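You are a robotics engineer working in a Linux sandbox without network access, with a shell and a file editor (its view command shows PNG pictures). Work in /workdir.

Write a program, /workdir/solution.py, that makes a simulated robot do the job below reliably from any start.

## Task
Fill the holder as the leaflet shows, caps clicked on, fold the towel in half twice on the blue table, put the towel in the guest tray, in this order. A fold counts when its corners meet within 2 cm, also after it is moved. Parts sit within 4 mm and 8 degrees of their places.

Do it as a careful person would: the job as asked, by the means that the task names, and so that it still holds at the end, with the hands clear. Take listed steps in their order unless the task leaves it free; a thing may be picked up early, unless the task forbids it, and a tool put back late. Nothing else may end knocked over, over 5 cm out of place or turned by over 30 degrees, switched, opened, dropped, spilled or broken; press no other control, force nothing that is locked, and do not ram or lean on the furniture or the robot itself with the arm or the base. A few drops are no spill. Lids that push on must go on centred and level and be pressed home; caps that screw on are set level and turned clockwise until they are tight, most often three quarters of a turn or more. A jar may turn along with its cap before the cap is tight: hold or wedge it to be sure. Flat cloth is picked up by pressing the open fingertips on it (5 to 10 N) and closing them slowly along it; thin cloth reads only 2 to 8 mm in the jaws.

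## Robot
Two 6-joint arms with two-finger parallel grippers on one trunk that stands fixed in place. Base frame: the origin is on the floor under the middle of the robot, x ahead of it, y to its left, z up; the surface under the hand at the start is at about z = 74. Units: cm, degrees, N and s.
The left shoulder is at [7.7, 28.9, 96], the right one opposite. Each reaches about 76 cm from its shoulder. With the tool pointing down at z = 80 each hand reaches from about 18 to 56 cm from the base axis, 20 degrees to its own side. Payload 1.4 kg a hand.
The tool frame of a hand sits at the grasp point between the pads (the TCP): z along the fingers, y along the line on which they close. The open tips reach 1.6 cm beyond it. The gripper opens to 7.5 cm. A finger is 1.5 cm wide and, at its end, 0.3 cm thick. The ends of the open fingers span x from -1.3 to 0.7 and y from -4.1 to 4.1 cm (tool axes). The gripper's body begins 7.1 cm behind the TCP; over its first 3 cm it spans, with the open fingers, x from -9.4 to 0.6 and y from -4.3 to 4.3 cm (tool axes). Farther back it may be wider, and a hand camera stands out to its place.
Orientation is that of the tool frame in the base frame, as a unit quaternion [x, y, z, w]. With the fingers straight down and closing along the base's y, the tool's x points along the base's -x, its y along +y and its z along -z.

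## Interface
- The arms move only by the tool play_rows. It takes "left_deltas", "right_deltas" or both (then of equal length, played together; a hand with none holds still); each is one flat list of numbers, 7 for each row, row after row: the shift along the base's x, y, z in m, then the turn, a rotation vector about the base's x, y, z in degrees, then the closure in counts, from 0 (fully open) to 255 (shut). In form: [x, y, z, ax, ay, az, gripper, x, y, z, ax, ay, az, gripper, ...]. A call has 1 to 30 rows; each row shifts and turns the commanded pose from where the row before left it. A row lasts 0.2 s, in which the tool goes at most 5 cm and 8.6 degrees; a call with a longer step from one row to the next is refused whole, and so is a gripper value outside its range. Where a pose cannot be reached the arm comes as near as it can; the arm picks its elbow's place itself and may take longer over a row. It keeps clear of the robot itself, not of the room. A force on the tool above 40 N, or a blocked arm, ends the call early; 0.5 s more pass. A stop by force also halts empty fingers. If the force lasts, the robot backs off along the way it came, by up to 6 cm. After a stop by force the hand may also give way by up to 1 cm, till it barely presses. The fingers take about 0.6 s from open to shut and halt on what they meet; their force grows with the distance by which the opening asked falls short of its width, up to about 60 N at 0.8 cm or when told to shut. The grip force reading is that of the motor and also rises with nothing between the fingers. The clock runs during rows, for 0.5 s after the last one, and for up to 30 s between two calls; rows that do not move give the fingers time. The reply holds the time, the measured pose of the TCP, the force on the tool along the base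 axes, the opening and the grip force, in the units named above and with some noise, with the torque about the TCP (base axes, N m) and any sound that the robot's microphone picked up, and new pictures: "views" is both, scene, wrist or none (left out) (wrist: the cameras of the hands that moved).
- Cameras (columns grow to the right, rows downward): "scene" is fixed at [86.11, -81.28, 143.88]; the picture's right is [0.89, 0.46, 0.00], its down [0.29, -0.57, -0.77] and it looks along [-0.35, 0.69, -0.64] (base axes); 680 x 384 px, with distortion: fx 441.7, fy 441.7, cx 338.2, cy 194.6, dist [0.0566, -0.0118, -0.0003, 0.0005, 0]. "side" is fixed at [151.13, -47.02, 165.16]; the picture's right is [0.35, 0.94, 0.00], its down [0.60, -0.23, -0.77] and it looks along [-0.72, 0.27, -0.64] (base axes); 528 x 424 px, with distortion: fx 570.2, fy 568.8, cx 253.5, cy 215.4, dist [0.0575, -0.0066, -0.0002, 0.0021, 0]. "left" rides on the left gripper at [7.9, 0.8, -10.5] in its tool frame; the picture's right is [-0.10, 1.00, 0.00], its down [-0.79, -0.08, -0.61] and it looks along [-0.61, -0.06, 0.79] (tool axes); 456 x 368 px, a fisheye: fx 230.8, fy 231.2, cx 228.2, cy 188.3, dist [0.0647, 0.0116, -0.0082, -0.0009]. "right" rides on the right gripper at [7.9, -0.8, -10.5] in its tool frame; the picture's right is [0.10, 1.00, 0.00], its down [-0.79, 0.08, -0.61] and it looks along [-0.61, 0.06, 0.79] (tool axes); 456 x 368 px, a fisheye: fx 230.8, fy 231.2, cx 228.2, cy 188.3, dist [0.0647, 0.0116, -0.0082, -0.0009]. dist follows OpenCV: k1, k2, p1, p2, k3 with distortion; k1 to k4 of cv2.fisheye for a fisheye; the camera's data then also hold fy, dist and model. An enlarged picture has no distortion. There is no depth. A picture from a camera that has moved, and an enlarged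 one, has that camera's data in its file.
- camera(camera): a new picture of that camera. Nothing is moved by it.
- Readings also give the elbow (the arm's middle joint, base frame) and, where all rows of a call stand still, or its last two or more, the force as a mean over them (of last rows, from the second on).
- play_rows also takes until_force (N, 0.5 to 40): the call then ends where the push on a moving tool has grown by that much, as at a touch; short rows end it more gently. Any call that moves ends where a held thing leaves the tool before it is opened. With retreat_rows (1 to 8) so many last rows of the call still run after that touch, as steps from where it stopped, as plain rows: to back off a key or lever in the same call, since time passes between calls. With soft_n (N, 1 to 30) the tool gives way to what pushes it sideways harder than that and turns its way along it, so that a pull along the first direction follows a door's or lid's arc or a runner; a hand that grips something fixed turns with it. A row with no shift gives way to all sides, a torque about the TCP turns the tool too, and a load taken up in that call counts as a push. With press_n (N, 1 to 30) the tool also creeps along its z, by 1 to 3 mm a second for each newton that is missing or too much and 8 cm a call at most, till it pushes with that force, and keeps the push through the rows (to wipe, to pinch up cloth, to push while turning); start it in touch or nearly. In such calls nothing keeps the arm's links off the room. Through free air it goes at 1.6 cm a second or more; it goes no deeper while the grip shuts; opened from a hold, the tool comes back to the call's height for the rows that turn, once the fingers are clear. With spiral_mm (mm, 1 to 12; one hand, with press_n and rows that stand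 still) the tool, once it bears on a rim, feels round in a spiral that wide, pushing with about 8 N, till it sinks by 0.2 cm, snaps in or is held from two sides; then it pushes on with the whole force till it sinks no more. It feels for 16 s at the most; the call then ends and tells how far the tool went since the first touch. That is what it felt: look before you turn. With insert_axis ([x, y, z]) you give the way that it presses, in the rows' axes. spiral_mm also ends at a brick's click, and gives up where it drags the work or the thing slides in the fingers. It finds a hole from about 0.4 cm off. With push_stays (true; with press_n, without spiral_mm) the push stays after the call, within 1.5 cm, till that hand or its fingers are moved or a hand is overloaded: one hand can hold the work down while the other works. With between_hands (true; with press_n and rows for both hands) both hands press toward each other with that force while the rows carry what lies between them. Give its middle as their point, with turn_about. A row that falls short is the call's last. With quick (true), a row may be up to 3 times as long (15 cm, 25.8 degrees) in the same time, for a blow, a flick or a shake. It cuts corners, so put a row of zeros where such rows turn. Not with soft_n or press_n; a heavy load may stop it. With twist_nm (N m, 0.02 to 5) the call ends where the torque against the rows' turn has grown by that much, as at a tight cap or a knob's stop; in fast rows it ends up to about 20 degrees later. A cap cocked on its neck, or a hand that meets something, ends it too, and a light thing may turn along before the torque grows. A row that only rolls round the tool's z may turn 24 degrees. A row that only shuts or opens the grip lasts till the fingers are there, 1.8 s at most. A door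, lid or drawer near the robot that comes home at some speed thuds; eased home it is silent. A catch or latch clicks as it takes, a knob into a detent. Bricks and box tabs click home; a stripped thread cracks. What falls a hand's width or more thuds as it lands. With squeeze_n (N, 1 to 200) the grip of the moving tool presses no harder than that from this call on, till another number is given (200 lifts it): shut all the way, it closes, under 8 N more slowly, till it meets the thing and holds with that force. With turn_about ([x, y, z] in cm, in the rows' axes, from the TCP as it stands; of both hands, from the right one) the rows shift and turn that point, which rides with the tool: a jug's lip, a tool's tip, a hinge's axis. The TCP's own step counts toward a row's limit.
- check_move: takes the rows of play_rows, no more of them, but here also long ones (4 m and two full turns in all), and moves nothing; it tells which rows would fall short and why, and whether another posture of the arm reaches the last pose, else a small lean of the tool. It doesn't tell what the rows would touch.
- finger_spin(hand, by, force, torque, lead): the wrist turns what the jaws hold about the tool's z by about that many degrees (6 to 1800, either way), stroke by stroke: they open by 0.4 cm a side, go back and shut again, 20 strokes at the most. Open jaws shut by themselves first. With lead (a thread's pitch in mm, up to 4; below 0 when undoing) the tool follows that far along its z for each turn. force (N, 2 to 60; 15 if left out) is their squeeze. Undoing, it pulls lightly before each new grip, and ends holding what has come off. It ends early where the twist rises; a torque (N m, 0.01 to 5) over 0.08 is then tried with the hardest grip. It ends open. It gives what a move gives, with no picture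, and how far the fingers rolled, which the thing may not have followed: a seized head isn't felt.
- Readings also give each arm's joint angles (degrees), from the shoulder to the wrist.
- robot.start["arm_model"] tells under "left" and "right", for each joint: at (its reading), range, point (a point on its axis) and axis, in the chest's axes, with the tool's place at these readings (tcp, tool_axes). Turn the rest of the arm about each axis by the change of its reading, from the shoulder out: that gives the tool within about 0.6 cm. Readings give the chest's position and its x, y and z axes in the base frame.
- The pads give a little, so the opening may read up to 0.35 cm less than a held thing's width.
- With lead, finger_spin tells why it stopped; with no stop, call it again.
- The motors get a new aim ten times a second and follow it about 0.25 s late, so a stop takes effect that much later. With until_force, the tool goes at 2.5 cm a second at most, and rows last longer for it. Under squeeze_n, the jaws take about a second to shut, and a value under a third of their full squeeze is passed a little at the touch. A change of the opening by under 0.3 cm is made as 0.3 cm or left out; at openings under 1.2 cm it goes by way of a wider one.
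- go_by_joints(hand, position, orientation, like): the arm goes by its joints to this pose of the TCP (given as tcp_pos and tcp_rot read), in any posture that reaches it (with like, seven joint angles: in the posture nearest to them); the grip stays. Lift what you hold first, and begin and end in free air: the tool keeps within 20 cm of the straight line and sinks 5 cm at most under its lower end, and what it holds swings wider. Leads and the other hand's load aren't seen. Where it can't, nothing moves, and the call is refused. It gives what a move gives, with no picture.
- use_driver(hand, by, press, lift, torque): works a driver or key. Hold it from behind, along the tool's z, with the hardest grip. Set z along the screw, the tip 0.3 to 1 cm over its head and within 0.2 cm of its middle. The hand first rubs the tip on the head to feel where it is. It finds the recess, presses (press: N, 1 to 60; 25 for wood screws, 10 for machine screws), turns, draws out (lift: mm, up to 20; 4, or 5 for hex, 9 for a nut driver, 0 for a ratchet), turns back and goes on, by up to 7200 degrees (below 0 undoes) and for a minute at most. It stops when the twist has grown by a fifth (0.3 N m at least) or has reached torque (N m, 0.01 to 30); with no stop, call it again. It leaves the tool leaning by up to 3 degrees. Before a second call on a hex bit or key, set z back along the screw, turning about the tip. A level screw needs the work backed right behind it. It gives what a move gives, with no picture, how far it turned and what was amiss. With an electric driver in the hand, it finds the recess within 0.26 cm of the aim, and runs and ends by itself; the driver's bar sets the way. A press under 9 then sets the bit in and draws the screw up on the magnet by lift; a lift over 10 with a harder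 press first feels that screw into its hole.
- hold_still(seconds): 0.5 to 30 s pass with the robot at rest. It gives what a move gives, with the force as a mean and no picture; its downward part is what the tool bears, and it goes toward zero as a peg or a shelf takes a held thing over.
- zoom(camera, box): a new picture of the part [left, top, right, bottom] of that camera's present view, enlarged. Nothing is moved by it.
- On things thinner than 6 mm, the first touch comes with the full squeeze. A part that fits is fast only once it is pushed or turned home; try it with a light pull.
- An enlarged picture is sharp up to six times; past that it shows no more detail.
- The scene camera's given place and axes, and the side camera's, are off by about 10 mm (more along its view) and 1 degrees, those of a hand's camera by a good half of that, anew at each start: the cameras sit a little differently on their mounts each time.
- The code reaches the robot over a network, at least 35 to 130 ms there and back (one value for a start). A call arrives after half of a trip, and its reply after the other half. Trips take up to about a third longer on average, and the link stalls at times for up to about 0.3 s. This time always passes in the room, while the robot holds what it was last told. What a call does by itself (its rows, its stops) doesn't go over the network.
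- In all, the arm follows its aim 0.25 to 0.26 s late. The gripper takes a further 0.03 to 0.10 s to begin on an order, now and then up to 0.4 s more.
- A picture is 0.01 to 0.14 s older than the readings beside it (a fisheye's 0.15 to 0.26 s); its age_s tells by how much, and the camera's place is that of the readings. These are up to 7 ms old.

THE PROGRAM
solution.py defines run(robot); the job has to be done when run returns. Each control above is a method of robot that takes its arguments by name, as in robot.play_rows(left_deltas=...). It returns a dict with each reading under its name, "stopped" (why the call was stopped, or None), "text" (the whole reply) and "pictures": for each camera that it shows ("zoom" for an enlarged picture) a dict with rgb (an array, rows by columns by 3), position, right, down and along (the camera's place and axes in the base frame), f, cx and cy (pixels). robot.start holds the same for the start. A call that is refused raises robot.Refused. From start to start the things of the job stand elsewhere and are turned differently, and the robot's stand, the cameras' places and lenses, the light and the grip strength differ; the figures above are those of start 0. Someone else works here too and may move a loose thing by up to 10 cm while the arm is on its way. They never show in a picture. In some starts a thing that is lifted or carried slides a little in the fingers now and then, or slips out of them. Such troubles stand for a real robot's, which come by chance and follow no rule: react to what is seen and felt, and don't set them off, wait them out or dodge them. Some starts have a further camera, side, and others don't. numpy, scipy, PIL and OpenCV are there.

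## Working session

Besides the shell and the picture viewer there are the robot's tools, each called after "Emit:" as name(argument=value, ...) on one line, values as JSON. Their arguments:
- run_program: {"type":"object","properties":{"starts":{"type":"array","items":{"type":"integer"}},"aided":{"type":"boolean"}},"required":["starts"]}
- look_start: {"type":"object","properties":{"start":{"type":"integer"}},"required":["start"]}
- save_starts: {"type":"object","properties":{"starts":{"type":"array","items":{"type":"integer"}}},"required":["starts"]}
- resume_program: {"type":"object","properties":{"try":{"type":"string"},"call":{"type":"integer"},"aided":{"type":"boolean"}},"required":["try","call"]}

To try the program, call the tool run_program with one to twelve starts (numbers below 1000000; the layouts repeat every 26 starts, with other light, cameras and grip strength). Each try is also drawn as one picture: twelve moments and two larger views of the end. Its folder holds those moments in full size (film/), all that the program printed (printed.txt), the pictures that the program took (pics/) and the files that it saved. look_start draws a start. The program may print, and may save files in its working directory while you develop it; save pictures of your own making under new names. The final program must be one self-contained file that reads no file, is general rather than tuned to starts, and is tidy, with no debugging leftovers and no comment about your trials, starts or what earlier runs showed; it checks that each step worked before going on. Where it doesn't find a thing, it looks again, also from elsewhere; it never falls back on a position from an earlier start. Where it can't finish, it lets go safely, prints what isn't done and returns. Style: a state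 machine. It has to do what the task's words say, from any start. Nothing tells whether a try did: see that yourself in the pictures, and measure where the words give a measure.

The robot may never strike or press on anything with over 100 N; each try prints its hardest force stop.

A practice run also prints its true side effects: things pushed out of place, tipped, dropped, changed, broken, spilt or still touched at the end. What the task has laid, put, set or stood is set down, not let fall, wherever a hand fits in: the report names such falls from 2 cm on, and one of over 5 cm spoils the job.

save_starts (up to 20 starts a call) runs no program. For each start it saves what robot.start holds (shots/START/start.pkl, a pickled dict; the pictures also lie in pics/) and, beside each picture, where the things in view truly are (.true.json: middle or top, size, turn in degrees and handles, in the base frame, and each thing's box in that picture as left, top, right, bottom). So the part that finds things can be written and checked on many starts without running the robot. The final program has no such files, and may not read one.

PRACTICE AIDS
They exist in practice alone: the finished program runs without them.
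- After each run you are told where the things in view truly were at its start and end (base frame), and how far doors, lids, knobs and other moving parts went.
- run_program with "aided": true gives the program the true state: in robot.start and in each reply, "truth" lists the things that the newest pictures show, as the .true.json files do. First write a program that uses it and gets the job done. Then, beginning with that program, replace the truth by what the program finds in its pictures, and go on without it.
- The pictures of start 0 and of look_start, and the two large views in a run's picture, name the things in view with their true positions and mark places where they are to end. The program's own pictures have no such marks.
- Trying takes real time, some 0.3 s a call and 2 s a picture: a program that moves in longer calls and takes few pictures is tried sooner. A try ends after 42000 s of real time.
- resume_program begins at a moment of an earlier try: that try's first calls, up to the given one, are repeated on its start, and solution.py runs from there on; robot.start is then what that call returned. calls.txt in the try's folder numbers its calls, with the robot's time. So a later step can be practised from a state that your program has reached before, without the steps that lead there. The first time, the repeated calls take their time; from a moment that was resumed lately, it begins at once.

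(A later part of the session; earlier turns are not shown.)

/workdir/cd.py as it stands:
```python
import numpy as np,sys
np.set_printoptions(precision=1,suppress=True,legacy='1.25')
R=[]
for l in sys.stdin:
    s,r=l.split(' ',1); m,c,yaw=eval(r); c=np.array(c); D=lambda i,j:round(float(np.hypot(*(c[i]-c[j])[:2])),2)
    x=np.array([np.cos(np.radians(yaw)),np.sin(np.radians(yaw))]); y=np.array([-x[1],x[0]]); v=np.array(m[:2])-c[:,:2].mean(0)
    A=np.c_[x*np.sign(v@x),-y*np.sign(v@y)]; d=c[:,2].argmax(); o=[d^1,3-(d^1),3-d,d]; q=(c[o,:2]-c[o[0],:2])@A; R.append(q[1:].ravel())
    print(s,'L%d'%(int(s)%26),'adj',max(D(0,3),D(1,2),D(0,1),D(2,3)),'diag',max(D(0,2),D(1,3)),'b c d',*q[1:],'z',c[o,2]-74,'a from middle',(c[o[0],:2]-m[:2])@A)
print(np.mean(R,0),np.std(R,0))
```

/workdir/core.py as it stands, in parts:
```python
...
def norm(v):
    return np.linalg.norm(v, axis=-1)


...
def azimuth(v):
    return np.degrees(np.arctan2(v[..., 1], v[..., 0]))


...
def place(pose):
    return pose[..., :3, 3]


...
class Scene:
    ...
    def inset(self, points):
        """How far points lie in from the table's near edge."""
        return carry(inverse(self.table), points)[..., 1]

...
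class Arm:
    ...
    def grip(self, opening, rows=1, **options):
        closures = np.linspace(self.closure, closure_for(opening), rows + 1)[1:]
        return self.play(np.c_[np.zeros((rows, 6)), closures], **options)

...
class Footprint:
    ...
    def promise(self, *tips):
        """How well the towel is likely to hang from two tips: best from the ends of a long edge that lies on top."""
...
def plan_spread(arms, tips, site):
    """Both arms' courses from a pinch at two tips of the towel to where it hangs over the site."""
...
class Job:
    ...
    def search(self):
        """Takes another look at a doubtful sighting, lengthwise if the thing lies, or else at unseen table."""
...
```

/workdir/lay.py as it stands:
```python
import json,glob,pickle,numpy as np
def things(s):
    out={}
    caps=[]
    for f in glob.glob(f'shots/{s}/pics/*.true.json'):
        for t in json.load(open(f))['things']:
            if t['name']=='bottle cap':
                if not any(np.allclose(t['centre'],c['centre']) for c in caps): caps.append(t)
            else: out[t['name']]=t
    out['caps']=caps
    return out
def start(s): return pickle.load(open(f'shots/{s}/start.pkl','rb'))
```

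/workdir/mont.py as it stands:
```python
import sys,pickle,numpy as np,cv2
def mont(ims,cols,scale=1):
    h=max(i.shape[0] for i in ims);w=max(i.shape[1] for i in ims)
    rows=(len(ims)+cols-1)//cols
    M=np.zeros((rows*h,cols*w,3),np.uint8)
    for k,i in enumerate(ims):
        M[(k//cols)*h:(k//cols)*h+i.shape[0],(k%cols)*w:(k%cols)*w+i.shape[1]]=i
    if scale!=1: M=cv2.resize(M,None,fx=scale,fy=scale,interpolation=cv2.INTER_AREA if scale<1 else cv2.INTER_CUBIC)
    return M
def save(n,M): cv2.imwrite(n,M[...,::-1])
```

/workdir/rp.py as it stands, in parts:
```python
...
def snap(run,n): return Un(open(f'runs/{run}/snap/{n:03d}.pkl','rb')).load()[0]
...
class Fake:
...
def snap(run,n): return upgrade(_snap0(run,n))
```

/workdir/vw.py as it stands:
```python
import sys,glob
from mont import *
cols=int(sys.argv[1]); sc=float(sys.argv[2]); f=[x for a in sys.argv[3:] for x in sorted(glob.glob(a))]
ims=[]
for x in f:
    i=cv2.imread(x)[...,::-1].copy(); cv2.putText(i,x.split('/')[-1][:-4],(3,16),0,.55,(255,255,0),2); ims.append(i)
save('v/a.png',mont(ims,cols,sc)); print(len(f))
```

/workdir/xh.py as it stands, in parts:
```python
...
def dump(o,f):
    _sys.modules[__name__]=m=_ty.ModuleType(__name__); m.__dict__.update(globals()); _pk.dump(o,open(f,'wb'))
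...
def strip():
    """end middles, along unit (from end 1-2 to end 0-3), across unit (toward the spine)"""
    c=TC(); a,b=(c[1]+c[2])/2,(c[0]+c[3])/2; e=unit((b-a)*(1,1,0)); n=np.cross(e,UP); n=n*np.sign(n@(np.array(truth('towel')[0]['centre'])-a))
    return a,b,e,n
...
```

```bash
cd /workdir; ./tl 147 | cut -c1-420; grep '^==' runs/147_start427/log.txt | awk 'NR%6==0' | tr '\n' ';'; nproc; uptime
```

```text
### 147_start427
336 A239 open 0.24 [x x c1 x x x c3 x*] | nip_hem op 4.2 L calls 6 gap 0.67 20.8 stray [0.3 -0.1] nip [2.2 -2.5 0.2] tilt 13 side 1 {0: [4.4,-2.0,0.2]} 
353 A531 open 0.5 [c0* x x c1* x*] | nip_hem op 4.2 L calls 10 gap 0.41 10.9 stray [0 0.1] nip [2.3 -2.2 0.2] tilt 21 side 1 {1: [3.9,-2.0,2.5]} | nip_hem op 3.5 R calls 10 gap 0.41 20.4 stray [0.1 0 ] nip [-0 -0.9 -0.1] tilt 12 side -1 {0: [1.5,-1.4,0.5]} | stretch 36.1 z [102.7 105.4 81 79.8] 
387 A981 open 0.96 [c3 c0* c1* c2*] | nip_hem op 4.2 L calls 10 gap 0.26 53.2 stray [0.1 0 ] nip [2.2 -2.2 0.3] tilt 5 side 1 {1: [4.2,-2.1,2.5]} | nip_hem op 5.0 R calls 10 gap 0.78 39.7 stray [0 0.1] nip [6.3 -1.2 0.3] tilt 12 side -1 {3: [7.5,-1.0,0.4]} | stretch 41.2 z [88.6 104 86.4 103 ] 
418 A532 open 0.51 [c2* c0 x c3 x x c1*] | nip_hem op 3.2 L calls 20 gap 0.33 32.4 stray [0.2 -0 ] nip [2.2 -3.8 -0.1] tilt 13 side -1 {2: [1.9,-3.4,-0.1]} 
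449 A474 open 0.45 [c3 c1* c2 x c0*] | nip_hem op 4.2 L calls 10 gap 0.33 52.4 stray [-0.4 -0.2] nip [1.4 -2.7 0.5] tilt -20 side 1 {0: [3.3,-3.3,0.5],3: [-3.0,-0.6,2.3]} | nip_hem op 5.0 R calls 10 gap 0.63 13.3 stray [0.1 -0 ] nip [6.4 -1.2 0.2] tilt 35 side -1 {2: [7.5,-0.6,1.5]} | stretch 37.9 z [102.7 98.4 103.4 101.4] 
477 A379 open 0.34 [c1* c2 x x c0 x] | if _tm.time()-_T0>_CAP and name in(spread_out,search): raise RuntimeEr | RuntimeError: time cap 
### 147_start431
240 A264 open 0.23 [x x x x c3 x*] | nip_hem op 4.2 R calls 6 gap 0.41 58.9 stray [0.1 0 ] nip [2.1 -2.3 0.2] tilt 13 side 1 {0: [3.2,-2.2,0.4]} 
257 A434 open 0.42 [x c0 x x c1] | nip_hem op 5.0 L calls 24 gap 0.65 14.4 stray [-0 -0.] nip [6.5 -1 0.2] tilt -2 side 1 {} | nip_hem op 5.0 R calls 24 gap 0.23 58.9 stray [0.3 0.1] nip [6.9 -1.3 0.3] tilt 43 side -1 {0: [2.0,-0.2,1.7]} | stretch 36.8 z [102.6 104.8 83.1 83.5] 
299 A737 open 0.72 [c3* x x* c2*] | sight_corner R 1.01 moved [0.5 -0.3 2 ] {3: [0.2,-0.4,0.3]} | sight_corner L 0.99 moved [0.1 0.2 -1 ] {2: [0.3,-0.3,0.3]} | nip_hem op 3.5 L calls 10 gap 0.5 14.7 stray [0.1 0.1] nip [0.2 -0.7 0.3] tilt -10 side -1 {2: [-1.4,-0.6,0.6]} | nip_hem op 3.5 R calls 10 gap 0.38 10.2 stray [-0 0.1] nip [-0.1 -1.3 0 ] tilt 12 side -1 {0: [-0.7,-7.7,0.8],3: [0.8,-1.0,1.4]} | lower 0.97 move
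334 A524 open 0.53 | box [13.9 40.4 12.5] tray -48.6 | sight_corner R 0.96 moved [0.1 0.1 -1 ] {1: [0.4,-0.4,0.4],2: [1.5,-1.4,1.5]} | nip_hem op 5.0 R calls 6 gap 0.74 50.6 stray [-0 0.1] nip [6.6 -0.9 0.2] tilt 20 side 1 {1: [1.4,1.6,0.3],2: [1.9,1.1,1.6]} | sight_corner R 0.98 moved [0 0.4 0 ] {0: [0.4,0.4,0.3],3: [0.9,-0.2,1.0]} | laid R nip [6.2 -5.9 2.9] lean 4 {0: [0.4,0.4,0.3],3: [0.9,-0.2,1.0]} | REL [0.8, 2
354 A274 open 0.27 | box [14.4 20.5 13 ] tray -32.0 [c3* x* x x] | nip_hem op 3.2 R calls 6 gap 0.25 59.2 stray [-0.1 -0.1] nip [1.7 -4.1 -1.4] tilt 12 side -1 {0: [1.2,0.2,-2.5],1: [0.8,-2.7,-0.9],2: [1.8,-1.0,-1.3],3: [1.3,-0.7,-1.8]} 
371 A515 open 0.5 [x* c1 x c3*] | nip_hem op 3.5 L calls 10 gap 0.45 59.2 stray [0.2 0.1] nip [0.1 -1.7 0.4] tilt -17 side -1 {} | nip_hem op 5.0 R calls 10 gap 0.14 58.5 stray [-0.1 0.1] nip [6.4 -0.6 0.1] tilt 20 side -1 {1: [7.2,-0.3,0.4]} | TROUBLE the hands stopped: stopped in row 6 (R hand): the held thing L 
393 A420 open 0.42 [c1* x c3] | nip_hem op 4.2 R calls 6 gap 0.38 10.7 stray [-0 0.] nip [2.2 -1.5 0.1] tilt 28 side -1 {1: [1.2,-0.8,1.5],2: [6.8,-3.8,0.3]} 
410 A518 open 0.5 [c1* x c3 x*] | nip_hem op 4.2 L calls 11 gap 0.4 59.2 stray [-0 -0.1] nip [1.6 -1.4 0.5] tilt -12 side 1 {} | nip_hem op 4.2 R calls 11 gap 0.36 5.8 stray [-0 0.2] nip [2.3 -1.2 0.4] tilt 37 side -1 {1: [1.0,-0.6,1.7]} | stretch 43.0 z [92.2 103.6 83.7 98.8] 
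446 A467 open 0.47 [c0 c2* c1* x c3 x*] | if _tm.time()-_T0>_CAP and name in(spread_out,search): raise RuntimeEr | RuntimeError: time cap 
== pick call 50 real 84;== pick call 91 real 153;== pick call 131 real 220;== pick call 176 real 314;== replan call 245 real 485;== pick call 292 real 607;== spread_out call 336 real 718;== fold_lengthwise call 387 real 1053;== view_towel call 443 real 1475;2
 23:21:35 up  1:23,  0 users,  load average: 0.21, 0.11, 0.19
```

```bash
cd /workdir; python vw.py 6 0.75 'runs/147_start427/t*.png' 'runs/147_start431/t*.png'
```

```text
15
```

View /workdir/v/a.png

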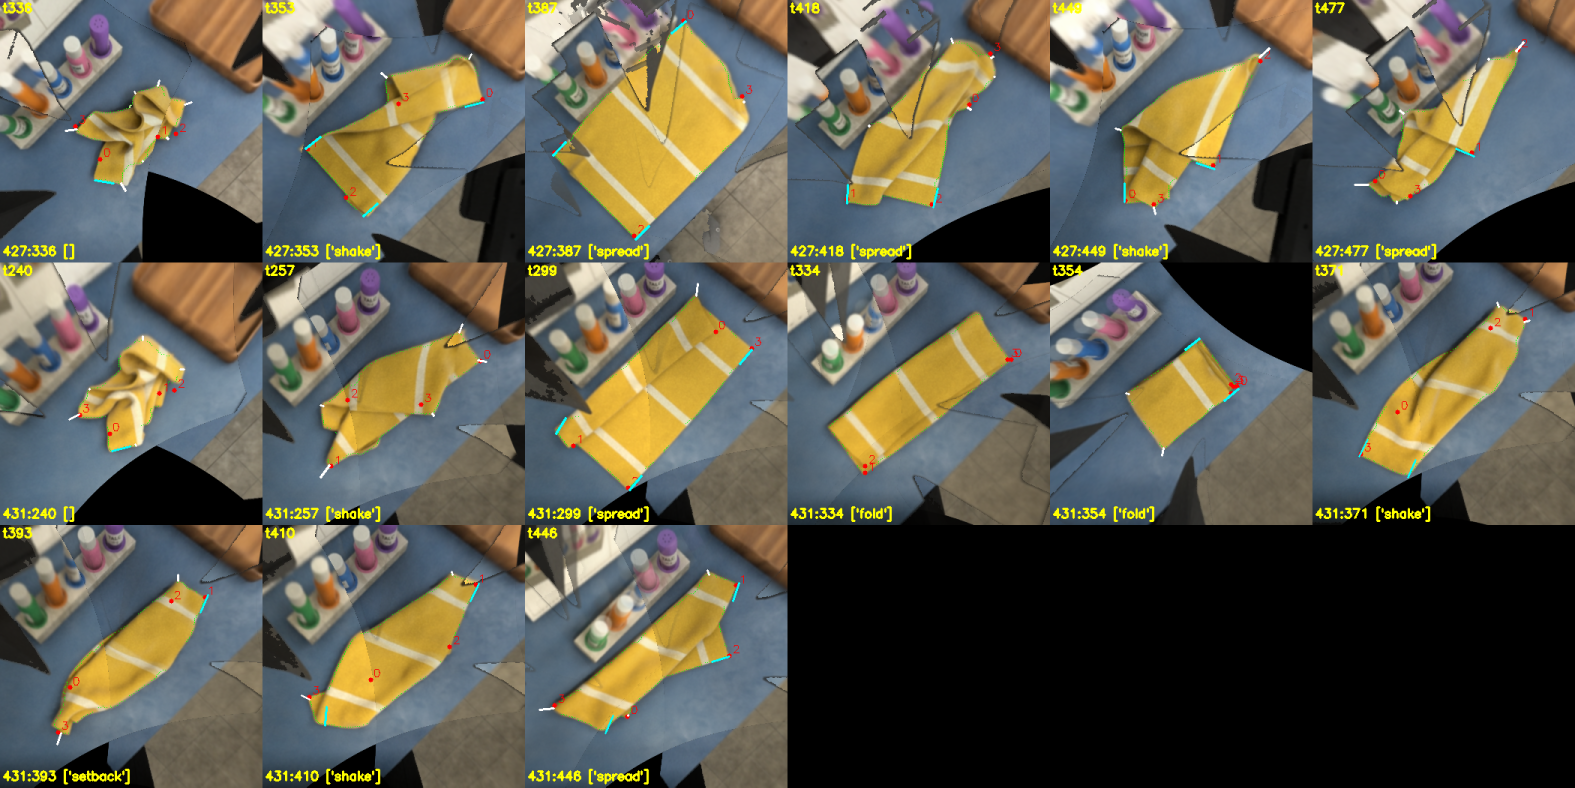

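```bash
cd /workdir; ./tl 147_start431 299 355 | fold -w 250; cat rp.py; ls runs/147_start427/snap | tr '\n' ' '; grep -n "tips" runs/147_start427/log.txt | sed -n 3p
```

```text
### 147_start431
299 A737 open 0.72 [c3* x x* c2*] | sight_corner R 1.01 moved [0.5 -0.3 2 ] {3: [0.2,-0.4,0.3]} | sight_corner L 0.99 moved [0.1 0.2 -1 ] {2: [0.3,-0.3,0.3]} | nip_hem op 3.5 L calls 10 gap 0.5 14.7 stray [0.1 0.1] nip [0.2 -0.7 0.3] tilt -10 side -1
 {2: [-1.4,-0.6,0.6]} | nip_hem op 3.5 R calls 10 gap 0.38 10.2 stray [-0 0.1] nip [-0.1 -1.3 0 ] tilt 12 side -1 {0: [-0.7,-7.7,0.8],3: [0.8,-1.0,1.4]} | lower 0.97 moved [-2.1 -1.7 0 ] {1: [0.6,-0.3,0.5]} | lower 1.00 moved [-1.3 -1.3 1 ] {0: [0.4,
-0.3,0.3]} | lower 0.99 moved [0.1 0.1 0 ] {1: [0.4,-0.4,0.5]} | lower 1.00 moved [0 0 0.] {0: [0.4,-0.3,0.3]} | laid L nip [2.9 -3 1.7] lean -2 {1: [0.7,-0.3,0.4],2: [3.1,-1.6,1.7]} | laid R nip [2.4 -2.2 1.9] lean -13 {0: [0.3,-0.4,0.3],3: [2.2,-1.
4,3.2]} | REL [0.9, 1.5] | after {1: [0.6,-0.3,0.4],2: [1.7,-1.3,1.5]} | after {0: [0.4,-0.3,0.3],3: [0.9,-1.0,1.0]} 
334 A524 open 0.53 | box [13.9 40.4 12.5] tray -48.6 | sight_corner R 0.96 moved [0.1 0.1 -1 ] {1: [0.4,-0.4,0.4],2: [1.5,-1.4,1.5]} | nip_hem op 5.0 R calls 6 gap 0.74 50.6 stray [-0 0.1] nip [6.6 -0.9 0.2] tilt 20 side 1 {1: [1.4,1.6,0.3],2: [1.9,1
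.1,1.6]} | sight_corner R 0.98 moved [0 0.4 0 ] {0: [0.4,0.4,0.3],3: [0.9,-0.2,1.0]} | laid R nip [6.2 -5.9 2.9] lean 4 {0: [0.4,0.4,0.3],3: [0.9,-0.2,1.0]} | REL [0.8, 2.0, 1.9, 0.6, 1.3, 1.6] | after {0: [0.4,0.4,0.3],1: [0.0,-1.5,2.0],2: [1.6,-0.2
,1.7],3: [0.9,-0.2,0.9]} 
354 A274 open 0.27 | box [14.4 20.5 13 ] tray -32.0 [c3* x* x x] 
"""offline replay helpers"""
import pickle,glob,os,sys
import core
from core import *
import lay
np.set_printoptions(precision=2,suppress=True,linewidth=200,legacy='1.25')
class Un(pickle.Unpickler):
    def find_class(self,m,n): return getattr(core,n) if hasattr(core,n) and 'numpy' not in m and m!='builtins' else super().find_class(m,n)
def snap(run,n): return Un(open(f'runs/{run}/snap/{n:03d}.pkl','rb')).load()[0]
def calls(run):
    C=pickle.load(open(f'runs/{run}/calls.pkl','rb'))
    n0=int(open(f'runs/{run}/log.txt').read().split('call ')[1].split()[0])
    return {n0+i+1:c for i,c in enumerate(C)}
def picture(run,C,n):
    (cam,p),=C[n][2]['pictures'].items(); p=dict(p); p['rgb']=cv2.imread(f'runs/{run}/my/{n:03d}_{cam}.png')[...,::-1].copy(); return cam,p
def start(run):
    f=f'runs/{run}/start.pkl'
    return pickle.load(open(f,'rb')) if os.path.exists(f) else lay.start(int(run.split('start')[1]))
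class Fake:
    class Refused(Exception): pass
    def __init__(s,run): s.start=start(run)
def draw(view,pts,col=(255,0,0),img=None,z=2):
    if img is None: img=cv2.resize(np.clip(view.image,0,255).astype(np.uint8),None,fx=z,fy=z,interpolation=cv2.INTER_CUBIC)
    for p in view.project(np.reshape(pts,(-1,3))):
        if np.isfinite(p).all() and abs(p).max()<5000: cv2.circle(img,tuple(np.round((p+.5)*z-.5).astype(int).tolist()),1,col,-1)
    return img
def show(imgs,cols=3,f='v/a.png'):
    h=max(i.shape[0] for i in imgs); w=max(i.shape[1] for i in imgs); rows=-(-len(imgs)//cols)
    M=np.zeros((rows*h,min(cols,len(imgs))*w,3),np.uint8)
    for k,i in enumerate(imgs): M[k//cols*h:k//cols*h+i.shape[0],k%cols*w:k%cols*w+i.shape[1]]=i
    cv2.imwrite(f,M[...,::-1])
COL=np.array([(0,200,0),(255,128,0),(0,0,255),(255,100,170),(150,60,220),(255,255,255),(70,100,140),(230,200,30),(120,70,30),(150,150,150),(0,0,0),(60,0,0)],np.uint8)
def survey_views(run,job,last=30):
    S=start(run); C=calls(run); cal=job.scene.calibration; cnt={}; out=[]
    for cam,p in list(S['pictures'].items())+[picture(run,C,n) for n in C if n<=last and C[n][0]=='camera']:
        v=View(p,job.scene.blues.get(cam)); v.camera=cam; v.shot=cnt[cam]=cnt.get(cam,-1)+1; cal.aim(v); out.append(v)
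    return out
def top(v,c,z,r=24,cell=.2):
    ax=np.arange(-r,r,cell); P=grid(ax+c[0],ax+c[1],[z]).reshape(len(ax),len(ax),3)[::-1,::-1]
    return v.sample(v.image,v.project(P)).astype(np.uint8).copy(),COL[v.label_at(P)]
Job.left=property(lambda j:j.arms[0],lambda j,v:0); Job.right=property(lambda j:j.arms[1],lambda j,v:0)
def _take_in(a,p):
    a.link.picture=lambda c:p
    try: return Arm.look(a)
    finally: del a.link.picture
Arm.take_in=_take_in
def upgrade(job):
    sc=job.scene; c=sc.calibration
    if not hasattr(c,'no_lift'):
        c.no_lift=c.add_unknowns([0],[1e-4]); up=lambda m:m if m is None or len(m)==4 else np.r_[m,c.no_lift]
        c.bearings=[(a,b,up(m),o,w) for a,b,m,o,w in c.bearings]; sc.holder_mark=up(sc.holder_mark)
        for t in sc.things+([job.way.thing] if job.way else []): t.mark=up(t.mark); t.perched=False
    return job
_snap0=snap
def snap(run,n): return upgrade(_snap0(run,n))
000.pkl 030.pkl 039.pkl 050.pkl 060.pkl 071.pkl 080.pkl 091.pkl 100.pkl 111.pkl 120.pkl 131.pkl 140.pkl 154.pkl 163.pkl 176.pkl 185.pkl 201.pkl 210.pkl 245.pkl 246.pkl 284.pkl 285.pkl 292.pkl 301.pkl 320.pkl 330.pkl 336.pkl 347.pkl 353.pkl 374.pkl 387.pkl 411.pkl 418.pkl 443.pkl 449.pkl 470.pkl 477.pkl 545:  ## tips [('c3:1.3', 0.6, 0.42, 0.2), ('c0:0.9', 0.85, 0.31, 0.8), ('c1:0.8', 0.81, 0.3, 1.0), ('c2:0.5', 0.96, 0.3, 1.0)]
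```

```bash
cd /workdir; ls runs | wc -l; for d in runs/*/; do n=$(ls $d/t[0-9]*.png 2>/dev/null | wc -l); [ $n -gt 0 ] && echo -n "$(basename $d):$n "; done
```

```text
352
052_start29:12 055_start29:21 056_start52:7 056_start53:11 056_start54:13 056_start56:14 056_start57:13 056_start59:15 056_start60:7 056_start64:6 056_start66:7 056_start70:14 056_start71:13 056_start76:6 057_start100:22 057_start84:9 057_start88:6 057_start89:13 057_start91:6 057_start93:2 057_start94:6 057_start95:38 057_start98:7 057_start99:13 058_start104:11 058_start105:12 058_start106:10 058_start107:17 058_start109:12 058_start110:11 058_start112:9 058_start115:29 058_start121:28 058_start122:10 058_start127:10 059_start107:2 060_start128:8 060_start131:6 060_start134:8 060_start137:9 060_start138:12 060_start139:8 060_start142:9 060_start144:9 060_start146:10 060_start148:11 060_start149:10 061_start107:4 062_start150:11 062_start151:7 062_start152:12 062_start153:13 062_start156:8 062_start157:11 062_start158:11 062_start161:10 062_start162:9 062_start163:12 062_start167:11 064_start168:30 064_start170:18 064_start173:14 064_start175:15 064_start178:13 064_start180:15 064_start184:13 064_start185:32 064_start186:21 064_start189:31 064_start190:8 064_start191:14 079_start193:8 079_start194:18 079_start197:15 079_start199:17 079_start201:18 079_start204:15 079_start206:17 079_start208:17 079_start212:8 079_start215:14 079_start216:15 080_start217:11 080_start218:14 080_start219:21 080_start220:21 080_start221:18 080_start222:22 080_start223:16 080_start227:14 080_start232:11 080_start238:19 080_start241:20 080_start242:19 083_start222:1 084_start222:1 085_start222:1 086_start222:1 087_start222:1 088_start222:1 089_start222:1 090_start222:1 091_start222:1 092_start222:1 093_start244:19 093_start245:23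 093_start246:23 093_start248:26 093_start252:26 093_start256:22 093_start258:21 093_start260:16 093_start262:22 093_start264:18 093_start267:29 093_start268:19 114_start271:34 114_start272:32 114_start274:30 114_start276:32 114_start278:29 114_start279:33 114_start282:36 114_start284:32 114_start286:32 114_start290:35 114_start293:30 114_start294:32 147_start427:6 147_start431:9 
```

```bash
cd /workdir; cat > q60.py <<'E'
from rp import *
import time
job=snap(sys.argv[1],int(sys.argv[2])); job.link.robot=Fake(sys.argv[1])
T=job.towel; site,depth=job.spread_site
print('site',place(site),azimuth(site[:3,0]),depth,'fold',place(job.fold_site[0]),job.unfoldings)
for i,t in enumerate(job.tips): print(i,t.point,'flat',t.flat,'like %.2f'%t.likeness,'score %.2f fill %.2f striped %.2f'%(t.corner.score,t.fill,t.striped),'side',t.corner.side,'head %.0f'%t.corner.heading,'inset %.1f'%job.scene.inset(t.point))
for (i,a),(j,b) in combinations(enumerate(job.tips),2):
    d=norm(a.point-b.point)
    if d>29:
        t0=time.time(); c=plan_spread(job.arms,(a,b),site)
        print(i,j,'span %.1f promise %.2f'%(d,T.promise(a,b)),None if c is None else [(round(x.cost,1),x.grip.opening) for x in c],'%.1fs'%(time.time()-t0))
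E
python q60.py 147_start427 387; for r in runs/114_start2* runs/093* runs/080* runs/079*; do echo -n "$(basename $r):$(ls $r/snap 2>/dev/null | wc -l) "; done
```

```text
site [36.6  -4.34 74.  ] 45.38617648945322 22 fold [39.76 -1.14 74.  ] ['shake', 'spread']
0 [ 51.32 -12.51  74.  ] flat False like 0.04 score 0.60 fill 0.42 striped 0.19 side 1 head 169 inset 10.0
1 [67.82 -0.01 74.  ] flat True like 1.00 score 0.85 fill 0.31 striped 0.75 side 1 head -141 inset 30.5
2 [39.82 27.49 74.  ] flat True like 1.00 score 0.81 fill 0.30 striped 1.00 side -1 head -132 inset 30.4
3 [22.57 10.49 74.  ] flat True like 1.00 score 0.96 fill 0.30 striped 1.00 side 1 head 44 inset 6.2
0 2 span 41.6 promise 0.88 [(3.6, 4.2), (3.4, 5.0)] 0.4s
0 3 span 36.8 promise 0.46 [(2.0, 3.5), (3.4, 5.0)] 0.3s
1 2 span 39.2 promise 2.62 None 0.3s
1 3 span 46.5 promise 1.60 None 0.2s
114_start271:87 114_start272:72 114_start274:71 114_start276:74 114_start278:57 114_start279:73 114_start282:73 114_start284:80 114_start286:32 114_start290:33 114_start293:57 114_start294:71 093_start244:33 093_start245:51 093_start246:55 093_start248:62 093_start252:43 093_start256:45 093_start258:51 093_start260:39 093_start262:46 093_start264:33 093_start267:22 093_start268:44 080_start217:13 080_start218:28 080_start219:50 080_start220:42 080_start221:33 080_start222:57 080_start223:39 080_start227:36 080_start232:13 080_start238:35 080_start241:47 080_start242:45 079_start193:41 079_start194:40 079_start196:40 079_start197:30 079_start199:28 079_start201:43 079_start204:32 079_start206:42 079_start208:25 079_start212:25 079_start215:16 079_start216:8 
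```

```bash
cd /workdir; python cd.py < ends115.txt; cat > q61.py <<'E'
import re,glob,ast,numpy as np,pickle,collections
S=[]
for f in sorted(glob.glob('runs/*/log.txt')):
    run=f.split('/')[1]
    if int(run[:3]) not in (64,79,80,93,114,147,139): continue
    steps=[];n=0
    for l in open(f):
        if l[0].isdigit(): n=int(l.split()[0])
        if '## view' in l:
            steps.append(dict(run=run,n=n,area=float(l.split()[3]),open=float(l.split('open ')[1].split()[0]),nips=[],states=[],span=None,trouble=None,rel=None,lower=0,box=None))
        elif not steps: continue
        elif l.startswith('=='): steps[-1]['states'].append(l.split()[1])
        elif 'nip_hem' in l:
            try:
                nip=np.array(re.search(r'nip \[([^\]]*)\]',l).group(1).split(),float); c=ast.literal_eval(l[l.index('{'):])
                d=sorted((round(float(np.hypot(*(np.array(v)-nip)[:2])),1),k) for k,v in c.items())
                steps[-1]['nips'].append((float(l.split()[3]),d))
            except Exception as e: pass
        elif 'stretch ##' in l: steps[-1]['span']=float(l.split()[2])
        elif 'TROUBLE' in l: steps[-1]['trouble']=l.strip()[8:50]
        elif 'lower ##' in l: steps[-1]['lower']+=1
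        elif '## box' in l: steps[-1]['box']=l.strip()[7:]
        elif '## released' in l:
            d=[float(x) for x in re.search(r'd03,12 (\S+) (\S+) 01,23 (\S+) (\S+) 02,13 (\S+) (\S+)',l).groups()]; steps[-1]['rel']=d
    for s in steps:
        st=s['states']
        s['act']='across' if 'fold_across' in st else 'stow' if 'stow' in st else 'end' if 'finish' in st or 'cycle' in st else 'shake' if 'shake_out' in st else 'spread' if 'spread_out' in st else ('foldback' if s['span'] else 'fold') if 'fold_lengthwise' in st else '?'
    for i,s in enumerate(steps):
        k=next((j for j in range(i,len(steps)) if steps[j]['act']=='fold' and not steps[j]['trouble']),None)
        s['togo']=None if k is None else k-i; s['next']=steps[i+1] if i+1<len(steps) else None; s['prev']=steps[i-1]['act'] if i else None
    S+=steps
    print(run,'L%d'%(int(run.split('start')[1])%26),''.join({'across':'2','stow':'T','end':'.','shake':'k','spread':'s','foldback':'b','fold':'1','?':'?'}[s['act']]+('!' if s['trouble'] else '') for s in steps))
pickle.dump(S,open('steps.pkl','wb'))
E
python q61.py
```

```text
295 L9 adj 1.5 diag 1.27 b c d [0.1 0.9] [0.  1.2] [-0.3 -0.2] z [0.8 0.9 1.8 2.9] a from middle [-6.6  8.5]
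296 L10 adj 1.72 diag 1.36 b c d [0. 1.] [0.3 1.3] [-0.1 -0.4] z [0.8 0.9 1.6 3.1] a from middle [-6.4  8.6]
297 L11 adj 2.48 diag 2.92 b c d [-0.3  2.5] [0.3 2.9] [-0.4  1.9] z [0.9 0.8 1.  2.5] a from middle [-4.9  7.9]
298 L12 adj 1.28 diag 1.64 b c d [0.8 1. ] [1.3 1. ] [ 1. -0.] z [0.9 0.9 1.7 2.8] a from middle [-5.9  9.5]
299 L13 adj 1.7 diag 2.42 b c d [-0.5  1.6] [-0.2  2.4] [-0.4  1.3] z [0.8 0.8 1.1 2.2] a from middle [-6.6  7.4]
300 L14 adj 1.27 diag 1.77 b c d [0.6 0.7] [-0.7  0.6] [-0.9 -0.2] z [0.8 0.9 1.1 2.6] a from middle [-5.5  9.4]
301 L15 adj 1.39 diag 1.68 b c d [0.1 1. ] [1.3 1. ] [ 1.  -0.3] z [0.8 0.9 1.6 3.1] a from middle [-4.8  9.8]
302 L16 adj 1.34 diag 1.2 b c d [0.1 0.4] [0.5 0.5] [ 0.1 -0.8] z [1.7 2.5 3.1 4.2] a from middle [-5.9  9.1]
303 L17 adj 1.66 diag 1.32 b c d [0.4 0.8] [0.9 0.8] [-0.2 -0.3] z [0.8 1.1 1.8 2.6] a from middle [-4.5 10.1]
304 L18 adj 1.02 diag 1.62 b c d [0.3 1. ] [-0.5  0.5] [-0.9 -0.1] z [0.8 1.2 1.9 2.8] a from middle [-6.7  8.4]
305 L19 adj 1.12 diag 1.36 b c d [-0.3  0.8] [-0.3  1.3] [-0.2  0.2] z [0.8 1.1 2.  3. ] a from middle [-6.4  8.3]
306 L20 adj 1.32 diag 1.5 b c d [0.6 1.1] [0.4 0.9] [ 0.2 -0.4] z [0.8 0.9 1.8 3.4] a from middle [-6.1  9.1]
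[ 0.2  1.1  0.3  1.2 -0.1  0. ] [0.4 0.5 0.6 0.7 0.6 0.7]
064_start168 L12 k12T?k!k!k!k!k!k!k!k!k!k!k!k!k!k!k!k!k!k!k!k!k!k!k!k!k!
064_start170 L14 kss!s!1!s!kss!s!s!s!ks12T.
064_start173 L17 ksss12T?ks12T.
064_start175 L19 ksss12T?kss12T.
064_start178 L22 kss12T?ks12T.
064_start180 L24 ks12T?kskss12T.
064_start184 L2 ks12T?kss12T.
064_start185 L3 kss12T?k!k!k!k!k!k!k!k!k!k!k!k!k!k!k!k!k!k!k!k!k!k!k!k!k!
064_start186 L4 k12T?ks!kss!k1!1!1!s!skssk1
064_start189 L7 ks12T?k!k!k!k!k!k!k!k!k!k!k!k!k!k!k!k!k!k!k!k!k!k!k!k!k!
064_start190 L8 ksksskss!
064_start191 L9 ksss12T?ks12T.
079_start193 L11 ksss12ks!
079_start194 L12 kssks12T?kkss!s12T.
079_start196 L14 
079_start197 L15 kss12T?kssbk!sk1
079_start199 L17 ksk!s12T?kbs!ss12T.
079_start201 L19 ks12T?kk!ksksks12T.
079_start204 L22 ksks12T?kb!s12T.
079_start206 L24 kkks12T?kks!ks12T.
079_start208 L0 kss12T?ksssks12T.
079_start212 L4 k12T?kks!
079_start215 L7 ksks!s12T?ksss1
079_start216 L8 ksks!sks!sks!s!ksk1
080_start217 L9 kssskss12T.
080_start218 L10 ks12T?kkss12T.
080_start219 L11 ks12T?k!kkskss12ks12k1
080_start220 L12 kss12T?kkss12T?kksks1
080_start221 L13 ksks12T?kkskss12T.
080_start222 L14 ks12T?ksss12T?kssb12T.
080_start223 L15 kskss12T?kbs12T.
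080_start227 L19 kss12T?kbs12T.
080_start232 L24 kss!ssksksk1
080_start238 L4 kssb12T?ksk!ksss12T.
080_start241 L7 ks12T?kkk!ks12kss12T.
080_start242 L8 ksssks12Tkkssbs12T.
093_start244 L10 ksks!ks12T?kksss12T.
093_start245 L11 ks12ksksss12T?ksssksks1
093_start246 L12 ks12T?kssks12T?kksb12T.
093_start248 L14 kss12T?ks12T?ksss12kss12T.
093_start252 L18 ksks12T?kkkskkkkskskkkk!kk1
093_start256 L22 kss12T?k1!kss12T?kksss1
093_start258 L24 kss12T?kss12T?ksksks1
093_start260 L0 kss12T?kssss12T.
093_start262 L2 ks12T?kss12T?kskss12T.
093_start264 L4 kskss12T?kskss12T.
093_start267 L7 kssskss12T!T!T!T!kkskskss12T!T!T!T!k1
093_start268 L8 kss!s12T?kskskss12T.
114_start271 L11 ks12kss12T?ks!k!kssks12T?ks12kss12k1
114_start272 L12 kss12T?kkss!sks12T?kss12T?kss12T.
114_start274 L14 kssk!sk12kskskssss12T?kssss12T.
114_start276 L16 ksss12T?ksssk!sksk!s!kss12T?kss12T.
114_start278 L18 ksk!skssssksksss12T?k!ksksssss1
114_start279 L19 kss!s!kssss12T?kskss12T?kskskss!s!ks1
114_start282 L22 ksss12T?ksksks12T?kbs12T?kkkskss12T.
114_start284 L24 kss12T?kk!ksk!s!ks12T?ks12T?kss12T.
114_start286 L0 ksskskss12T?ks12T?kss12T?kksssk!1
114_start290 L4 k12T?kskskk!kssksks!kssks!12T?kssksks1
114_start293 L7 ks12T?k!kss12T?kks12T?k!ks!ks12T.
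114_start294 L8 kss12T?kss12T?ksss12T?ksks12Tkb1
139_start309 L23 
147_start427 L11 kssks1
147_start431 L15 ks12ks!ks1Traceback (most recent call last):
  File "/workdir/q61.py", line 5, in <module>
    if int(run[:3]) not in (64,79,80,93,114,147,139): continue
       ~~~^^^^^^^^^
ValueError: invalid literal for int() with base 10: 'moc'
```

```bash
cd /workdir; sed -i "s/glob.glob('runs\/\*\/log.txt')/glob.glob('runs\/[0-9]*\/log.txt')/" q61.py; python q61.py >/dev/null; cat > q62.py <<'E'
import pickle
S=pickle.load(open('steps.pkl','rb'))
for s in S:
    if s['act']=='across' and int(s['run'][:3])>=93 and s['next']:
        n=s['next']; L=int(s['run'].split('start')[1])%26
        if L in (0,4,7,11,14,15,16,17): print(s['run'][:3],s['run'][-3:],'L%d'%L,s['n'],(s['box'] or '').split('tray')[0],'->',(n['box'] or '').split('tray')[0],s['rel'],n['act'],n['rel'] if n['act']=='stow' else '')
E
python q62.py
```

```text
093 245 L11 328 [13.2 40.5 12.5]  -> [14.2 20.9 13.1]  [1.6, 0.4, 1.6, 1.9, 1.3, 1.8] shake 
093 245 L11 558 [13.1 40.5 12.5]  -> [14.1 20.2 12.8]  [0.3, 1.4, 0.1, 1.0, 1.3, 0.4] stow [1.3, 1.0, 0.4, 0.7, 0.6, 1.7]
093 248 L14 364 [13.2 41.2 12.5]  -> [13.7 20.3 12.6]  [0.1, 1.5, 0.2, 1.5, 1.5, 0.4] stow [1.3, 1.0, 0.7, 1.0, 0.4, 2.0]
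093 248 L14 509 [13.2 41.1 12.3]  -> [13.7 20.5 12.6]  [1.6, 0.3, 0.5, 1.3, 0.4, 1.6] stow [1.5, 1.4, 0.8, 0.8, 1.5, 1.8]
093 248 L14 748 [13.2 40.9 12.3]  -> [14.4 20.7 13.6]  [0.1, 1.7, 1.0, 1.6, 1.5, 1.0] shake 
093 248 L14 914 [13.2 41.  12.5]  -> [13.8 20.8 12.3]  [1.5, 0.5, 2.1, 0.4, 1.8, 0.8] stow [1.1, 0.6, 1.4, 0.7, 1.3, 1.3]
093 260 L0 387 [13.2 40.4 12.5]  -> [13.8 20.8 13.1]  [0.3, 1.4, 0.7, 2.3, 2.1, 0.9] stow [1.2, 1.2, 0.6, 0.6, 1.5, 1.2]
093 260 L0 647 [13.2 40.5 12.5]  -> [13.6 20.7 13.1]  [1.6, 0.1, 1.6, 0.4, 1.5, 0.4] stow [1.5, 1.0, 1.3, 0.9, 0.6, 0.9]
093 264 L4 431 [13.  40.3 12.3]  -> [13.8 20.4 12.7]  [0.3, 1.4, 2.1, 0.6, 0.8, 1.8] stow [0.1, 1.7, 1.6, 0.9, 0.9, 1.7]
093 264 L4 709 [13.  40.3 12.6]  -> [13.2 20.5 12.7]  [1.5, 0.2, 1.7, 0.3, 1.7, 0.1] stow [1.7, 2.3, 0.6, 0.6, 1.9, 2.2]
093 267 L7 472 [13.1 40.3 12.5]  -> [13.3 20.1 12.7]  [0.1, 1.1, 0.4, 1.4, 1.4, 0.4] stow None
093 267 L7 781 [13.1 40.4 12.6]  -> [13.5 20.5 13. ]  [1.1, 0.8, 1.1, 0.9, 0.7, 1.7] stow None
114 271 L11 421 [13.4 41.2 12.5]  -> [14.1 20.4 13.3]  [0.6, 1.2, 0.9, 0.4, 0.9, 1.2] shake 
114 271 L11 553 [13.3 41.1 12.7]  -> [13.9 20.5 13.1]  [1.3, 0.9, 1.6, 0.1, 1.3, 0.9] stow [1.0, 0.5, 0.6, 0.5, 0.7, 1.0]
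114 271 L11 834 [13.2 40.8 12.6]  -> [14.  20.1 13.1]  [0.4, 1.0, 0.1, 1.2, 0.8, 0.3] stow [0.8, 0.7, 0.1, 0.4, 0.7, 0.9]
114 271 L11 961 [13.3 40.5 12.5]  -> [15.3 20.5 13.8]  [1.6, 0.4, 1.6, 1.6, 1.3, 1.5] shake 
114 271 L11 1095 [13.1 40.7 12.4]  -> [15.7 21.  13.2]  [0.8, 2.6, 1.9, 3.5, 3.0, 1.7] shake 
114 274 L14 428 [13.2 40.6 12.4]  -> [14.6 20.7 13.8]  [0.7, 1.7, 1.4, 0.9, 1.3, 0.9] shake 
114 274 L14 732 [13.2 40.6 12.3]  -> [13.8 20.4 12.9]  [1.1, 0.5, 0.8, 0.1, 1.1, 0.6] stow [1.0, 1.0, 0.4, 0.4, 0.7, 1.4]
114 274 L14 965 [13.  40.9 12.4]  -> [13.9 20.9 13.1]  [0.6, 1.8, 1.6, 0.6, 0.5, 1.2] stow [0.6, 1.7, 0.4, 0.9, 1.4, 0.8]
114 276 L16 407 [13.2 40.7 12.6]  -> [13.8 20.4 13.3]  [1.8, 0.2, 0.6, 1.5, 0.8, 1.4] stow [1.7, 0.8, 0.7, 0.2, 1.5, 1.0]
114 276 L16 884 [13.1 40.4 12.5]  -> [13.5 20.5 12.9]  [0.4, 1.4, 1.3, 0.7, 0.4, 1.4] stow [2.4, 1.2, 1.6, 0.7, 2.5, 0.8]
114 276 L16 1059 [13.4 40.9 12.7]  -> [13.5 20.3 12.5]  [1.4, 0.2, 1.3, 0.5, 1.1, 0.4] stow [1.3, 1.5, 1.3, 0.8, 0.7, 2.2]
114 286 L0 581 [13.2 40.5 12.4]  -> [13.4 20.2 12.7]  [0.1, 1.5, 0.2, 1.4, 1.3, 0.1] stow [0.4, 1.4, 0.2, 1.0, 1.2, 0.5]
114 286 L0 729 [13.2 40.7 12.2]  -> [13.6 20.3 12.9]  [1.1, 0.4, 0.4, 0.7, 0.8, 0.9] stow [0.7, 1.8, 0.3, 1.5, 2.1, 0.4]
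114 286 L0 902 [13.1 40.7 12.5]  -> [13.6 20.3 12.7]  [0.1, 1.3, 0.8, 1.8, 1.8, 0.8] stow [1.1, 0.9, 0.9, 1.2, 1.4, 1.5]
114 290 L4 281 [13.2 40.7 12.5]  -> [13.1 20.5 12.5]  [1.4, 0.5, 0.8, 0.4, 1.2, 0.6] stow [1.4, 0.9, 0.4, 0.1, 1.3, 0.9]
114 290 L4 843 [13.3 40.3 12.6]  -> [13.  20.6 12.5]  [1.6, 0.4, 1.4, 0.6, 1.1, 0.3] stow [1.4, 0.6, 1.0, 0.9, 1.3, 1.3]
114 293 L7 329 [13.2 40.6 12.4]  -> [13.6 20.4 12.7]  [1.0, 0.9, 0.9, 1.2, 0.2, 1.8] stow [1.5, 0.3, 1.2, 0.8, 1.4, 1.0]
114 293 L7 526 [13.6 41.  12.6]  -> [13.5 20.3 12.6]  [0.9, 0.7, 1.8, 0.6, 1.3, 0.9] stow [1.2, 0.2, 1.1, 0.8, 0.9, 0.9]
114 293 L7 688 [13.3 40.  12.4]  -> [13.4 20.3 12.4]  [1.3, 0.3, 0.4, 1.6, 0.3, 1.6] stow [0.5, 1.6, 0.6, 1.7, 2.0, 0.8]
114 293 L7 894 [13.6 41.1 12.5]  -> [13.4 20.3 12.5]  [1.2, 0.3, 1.0, 0.8, 1.3, 0.7] stow [0.9, 0.6, 0.4, 0.9, 0.9, 1.0]
147 431 L15 334 [13.9 40.4 12.5]  -> [14.4 20.5 13. ]  [0.8, 2.0, 1.9, 0.6, 1.3, 1.6] shake 
```

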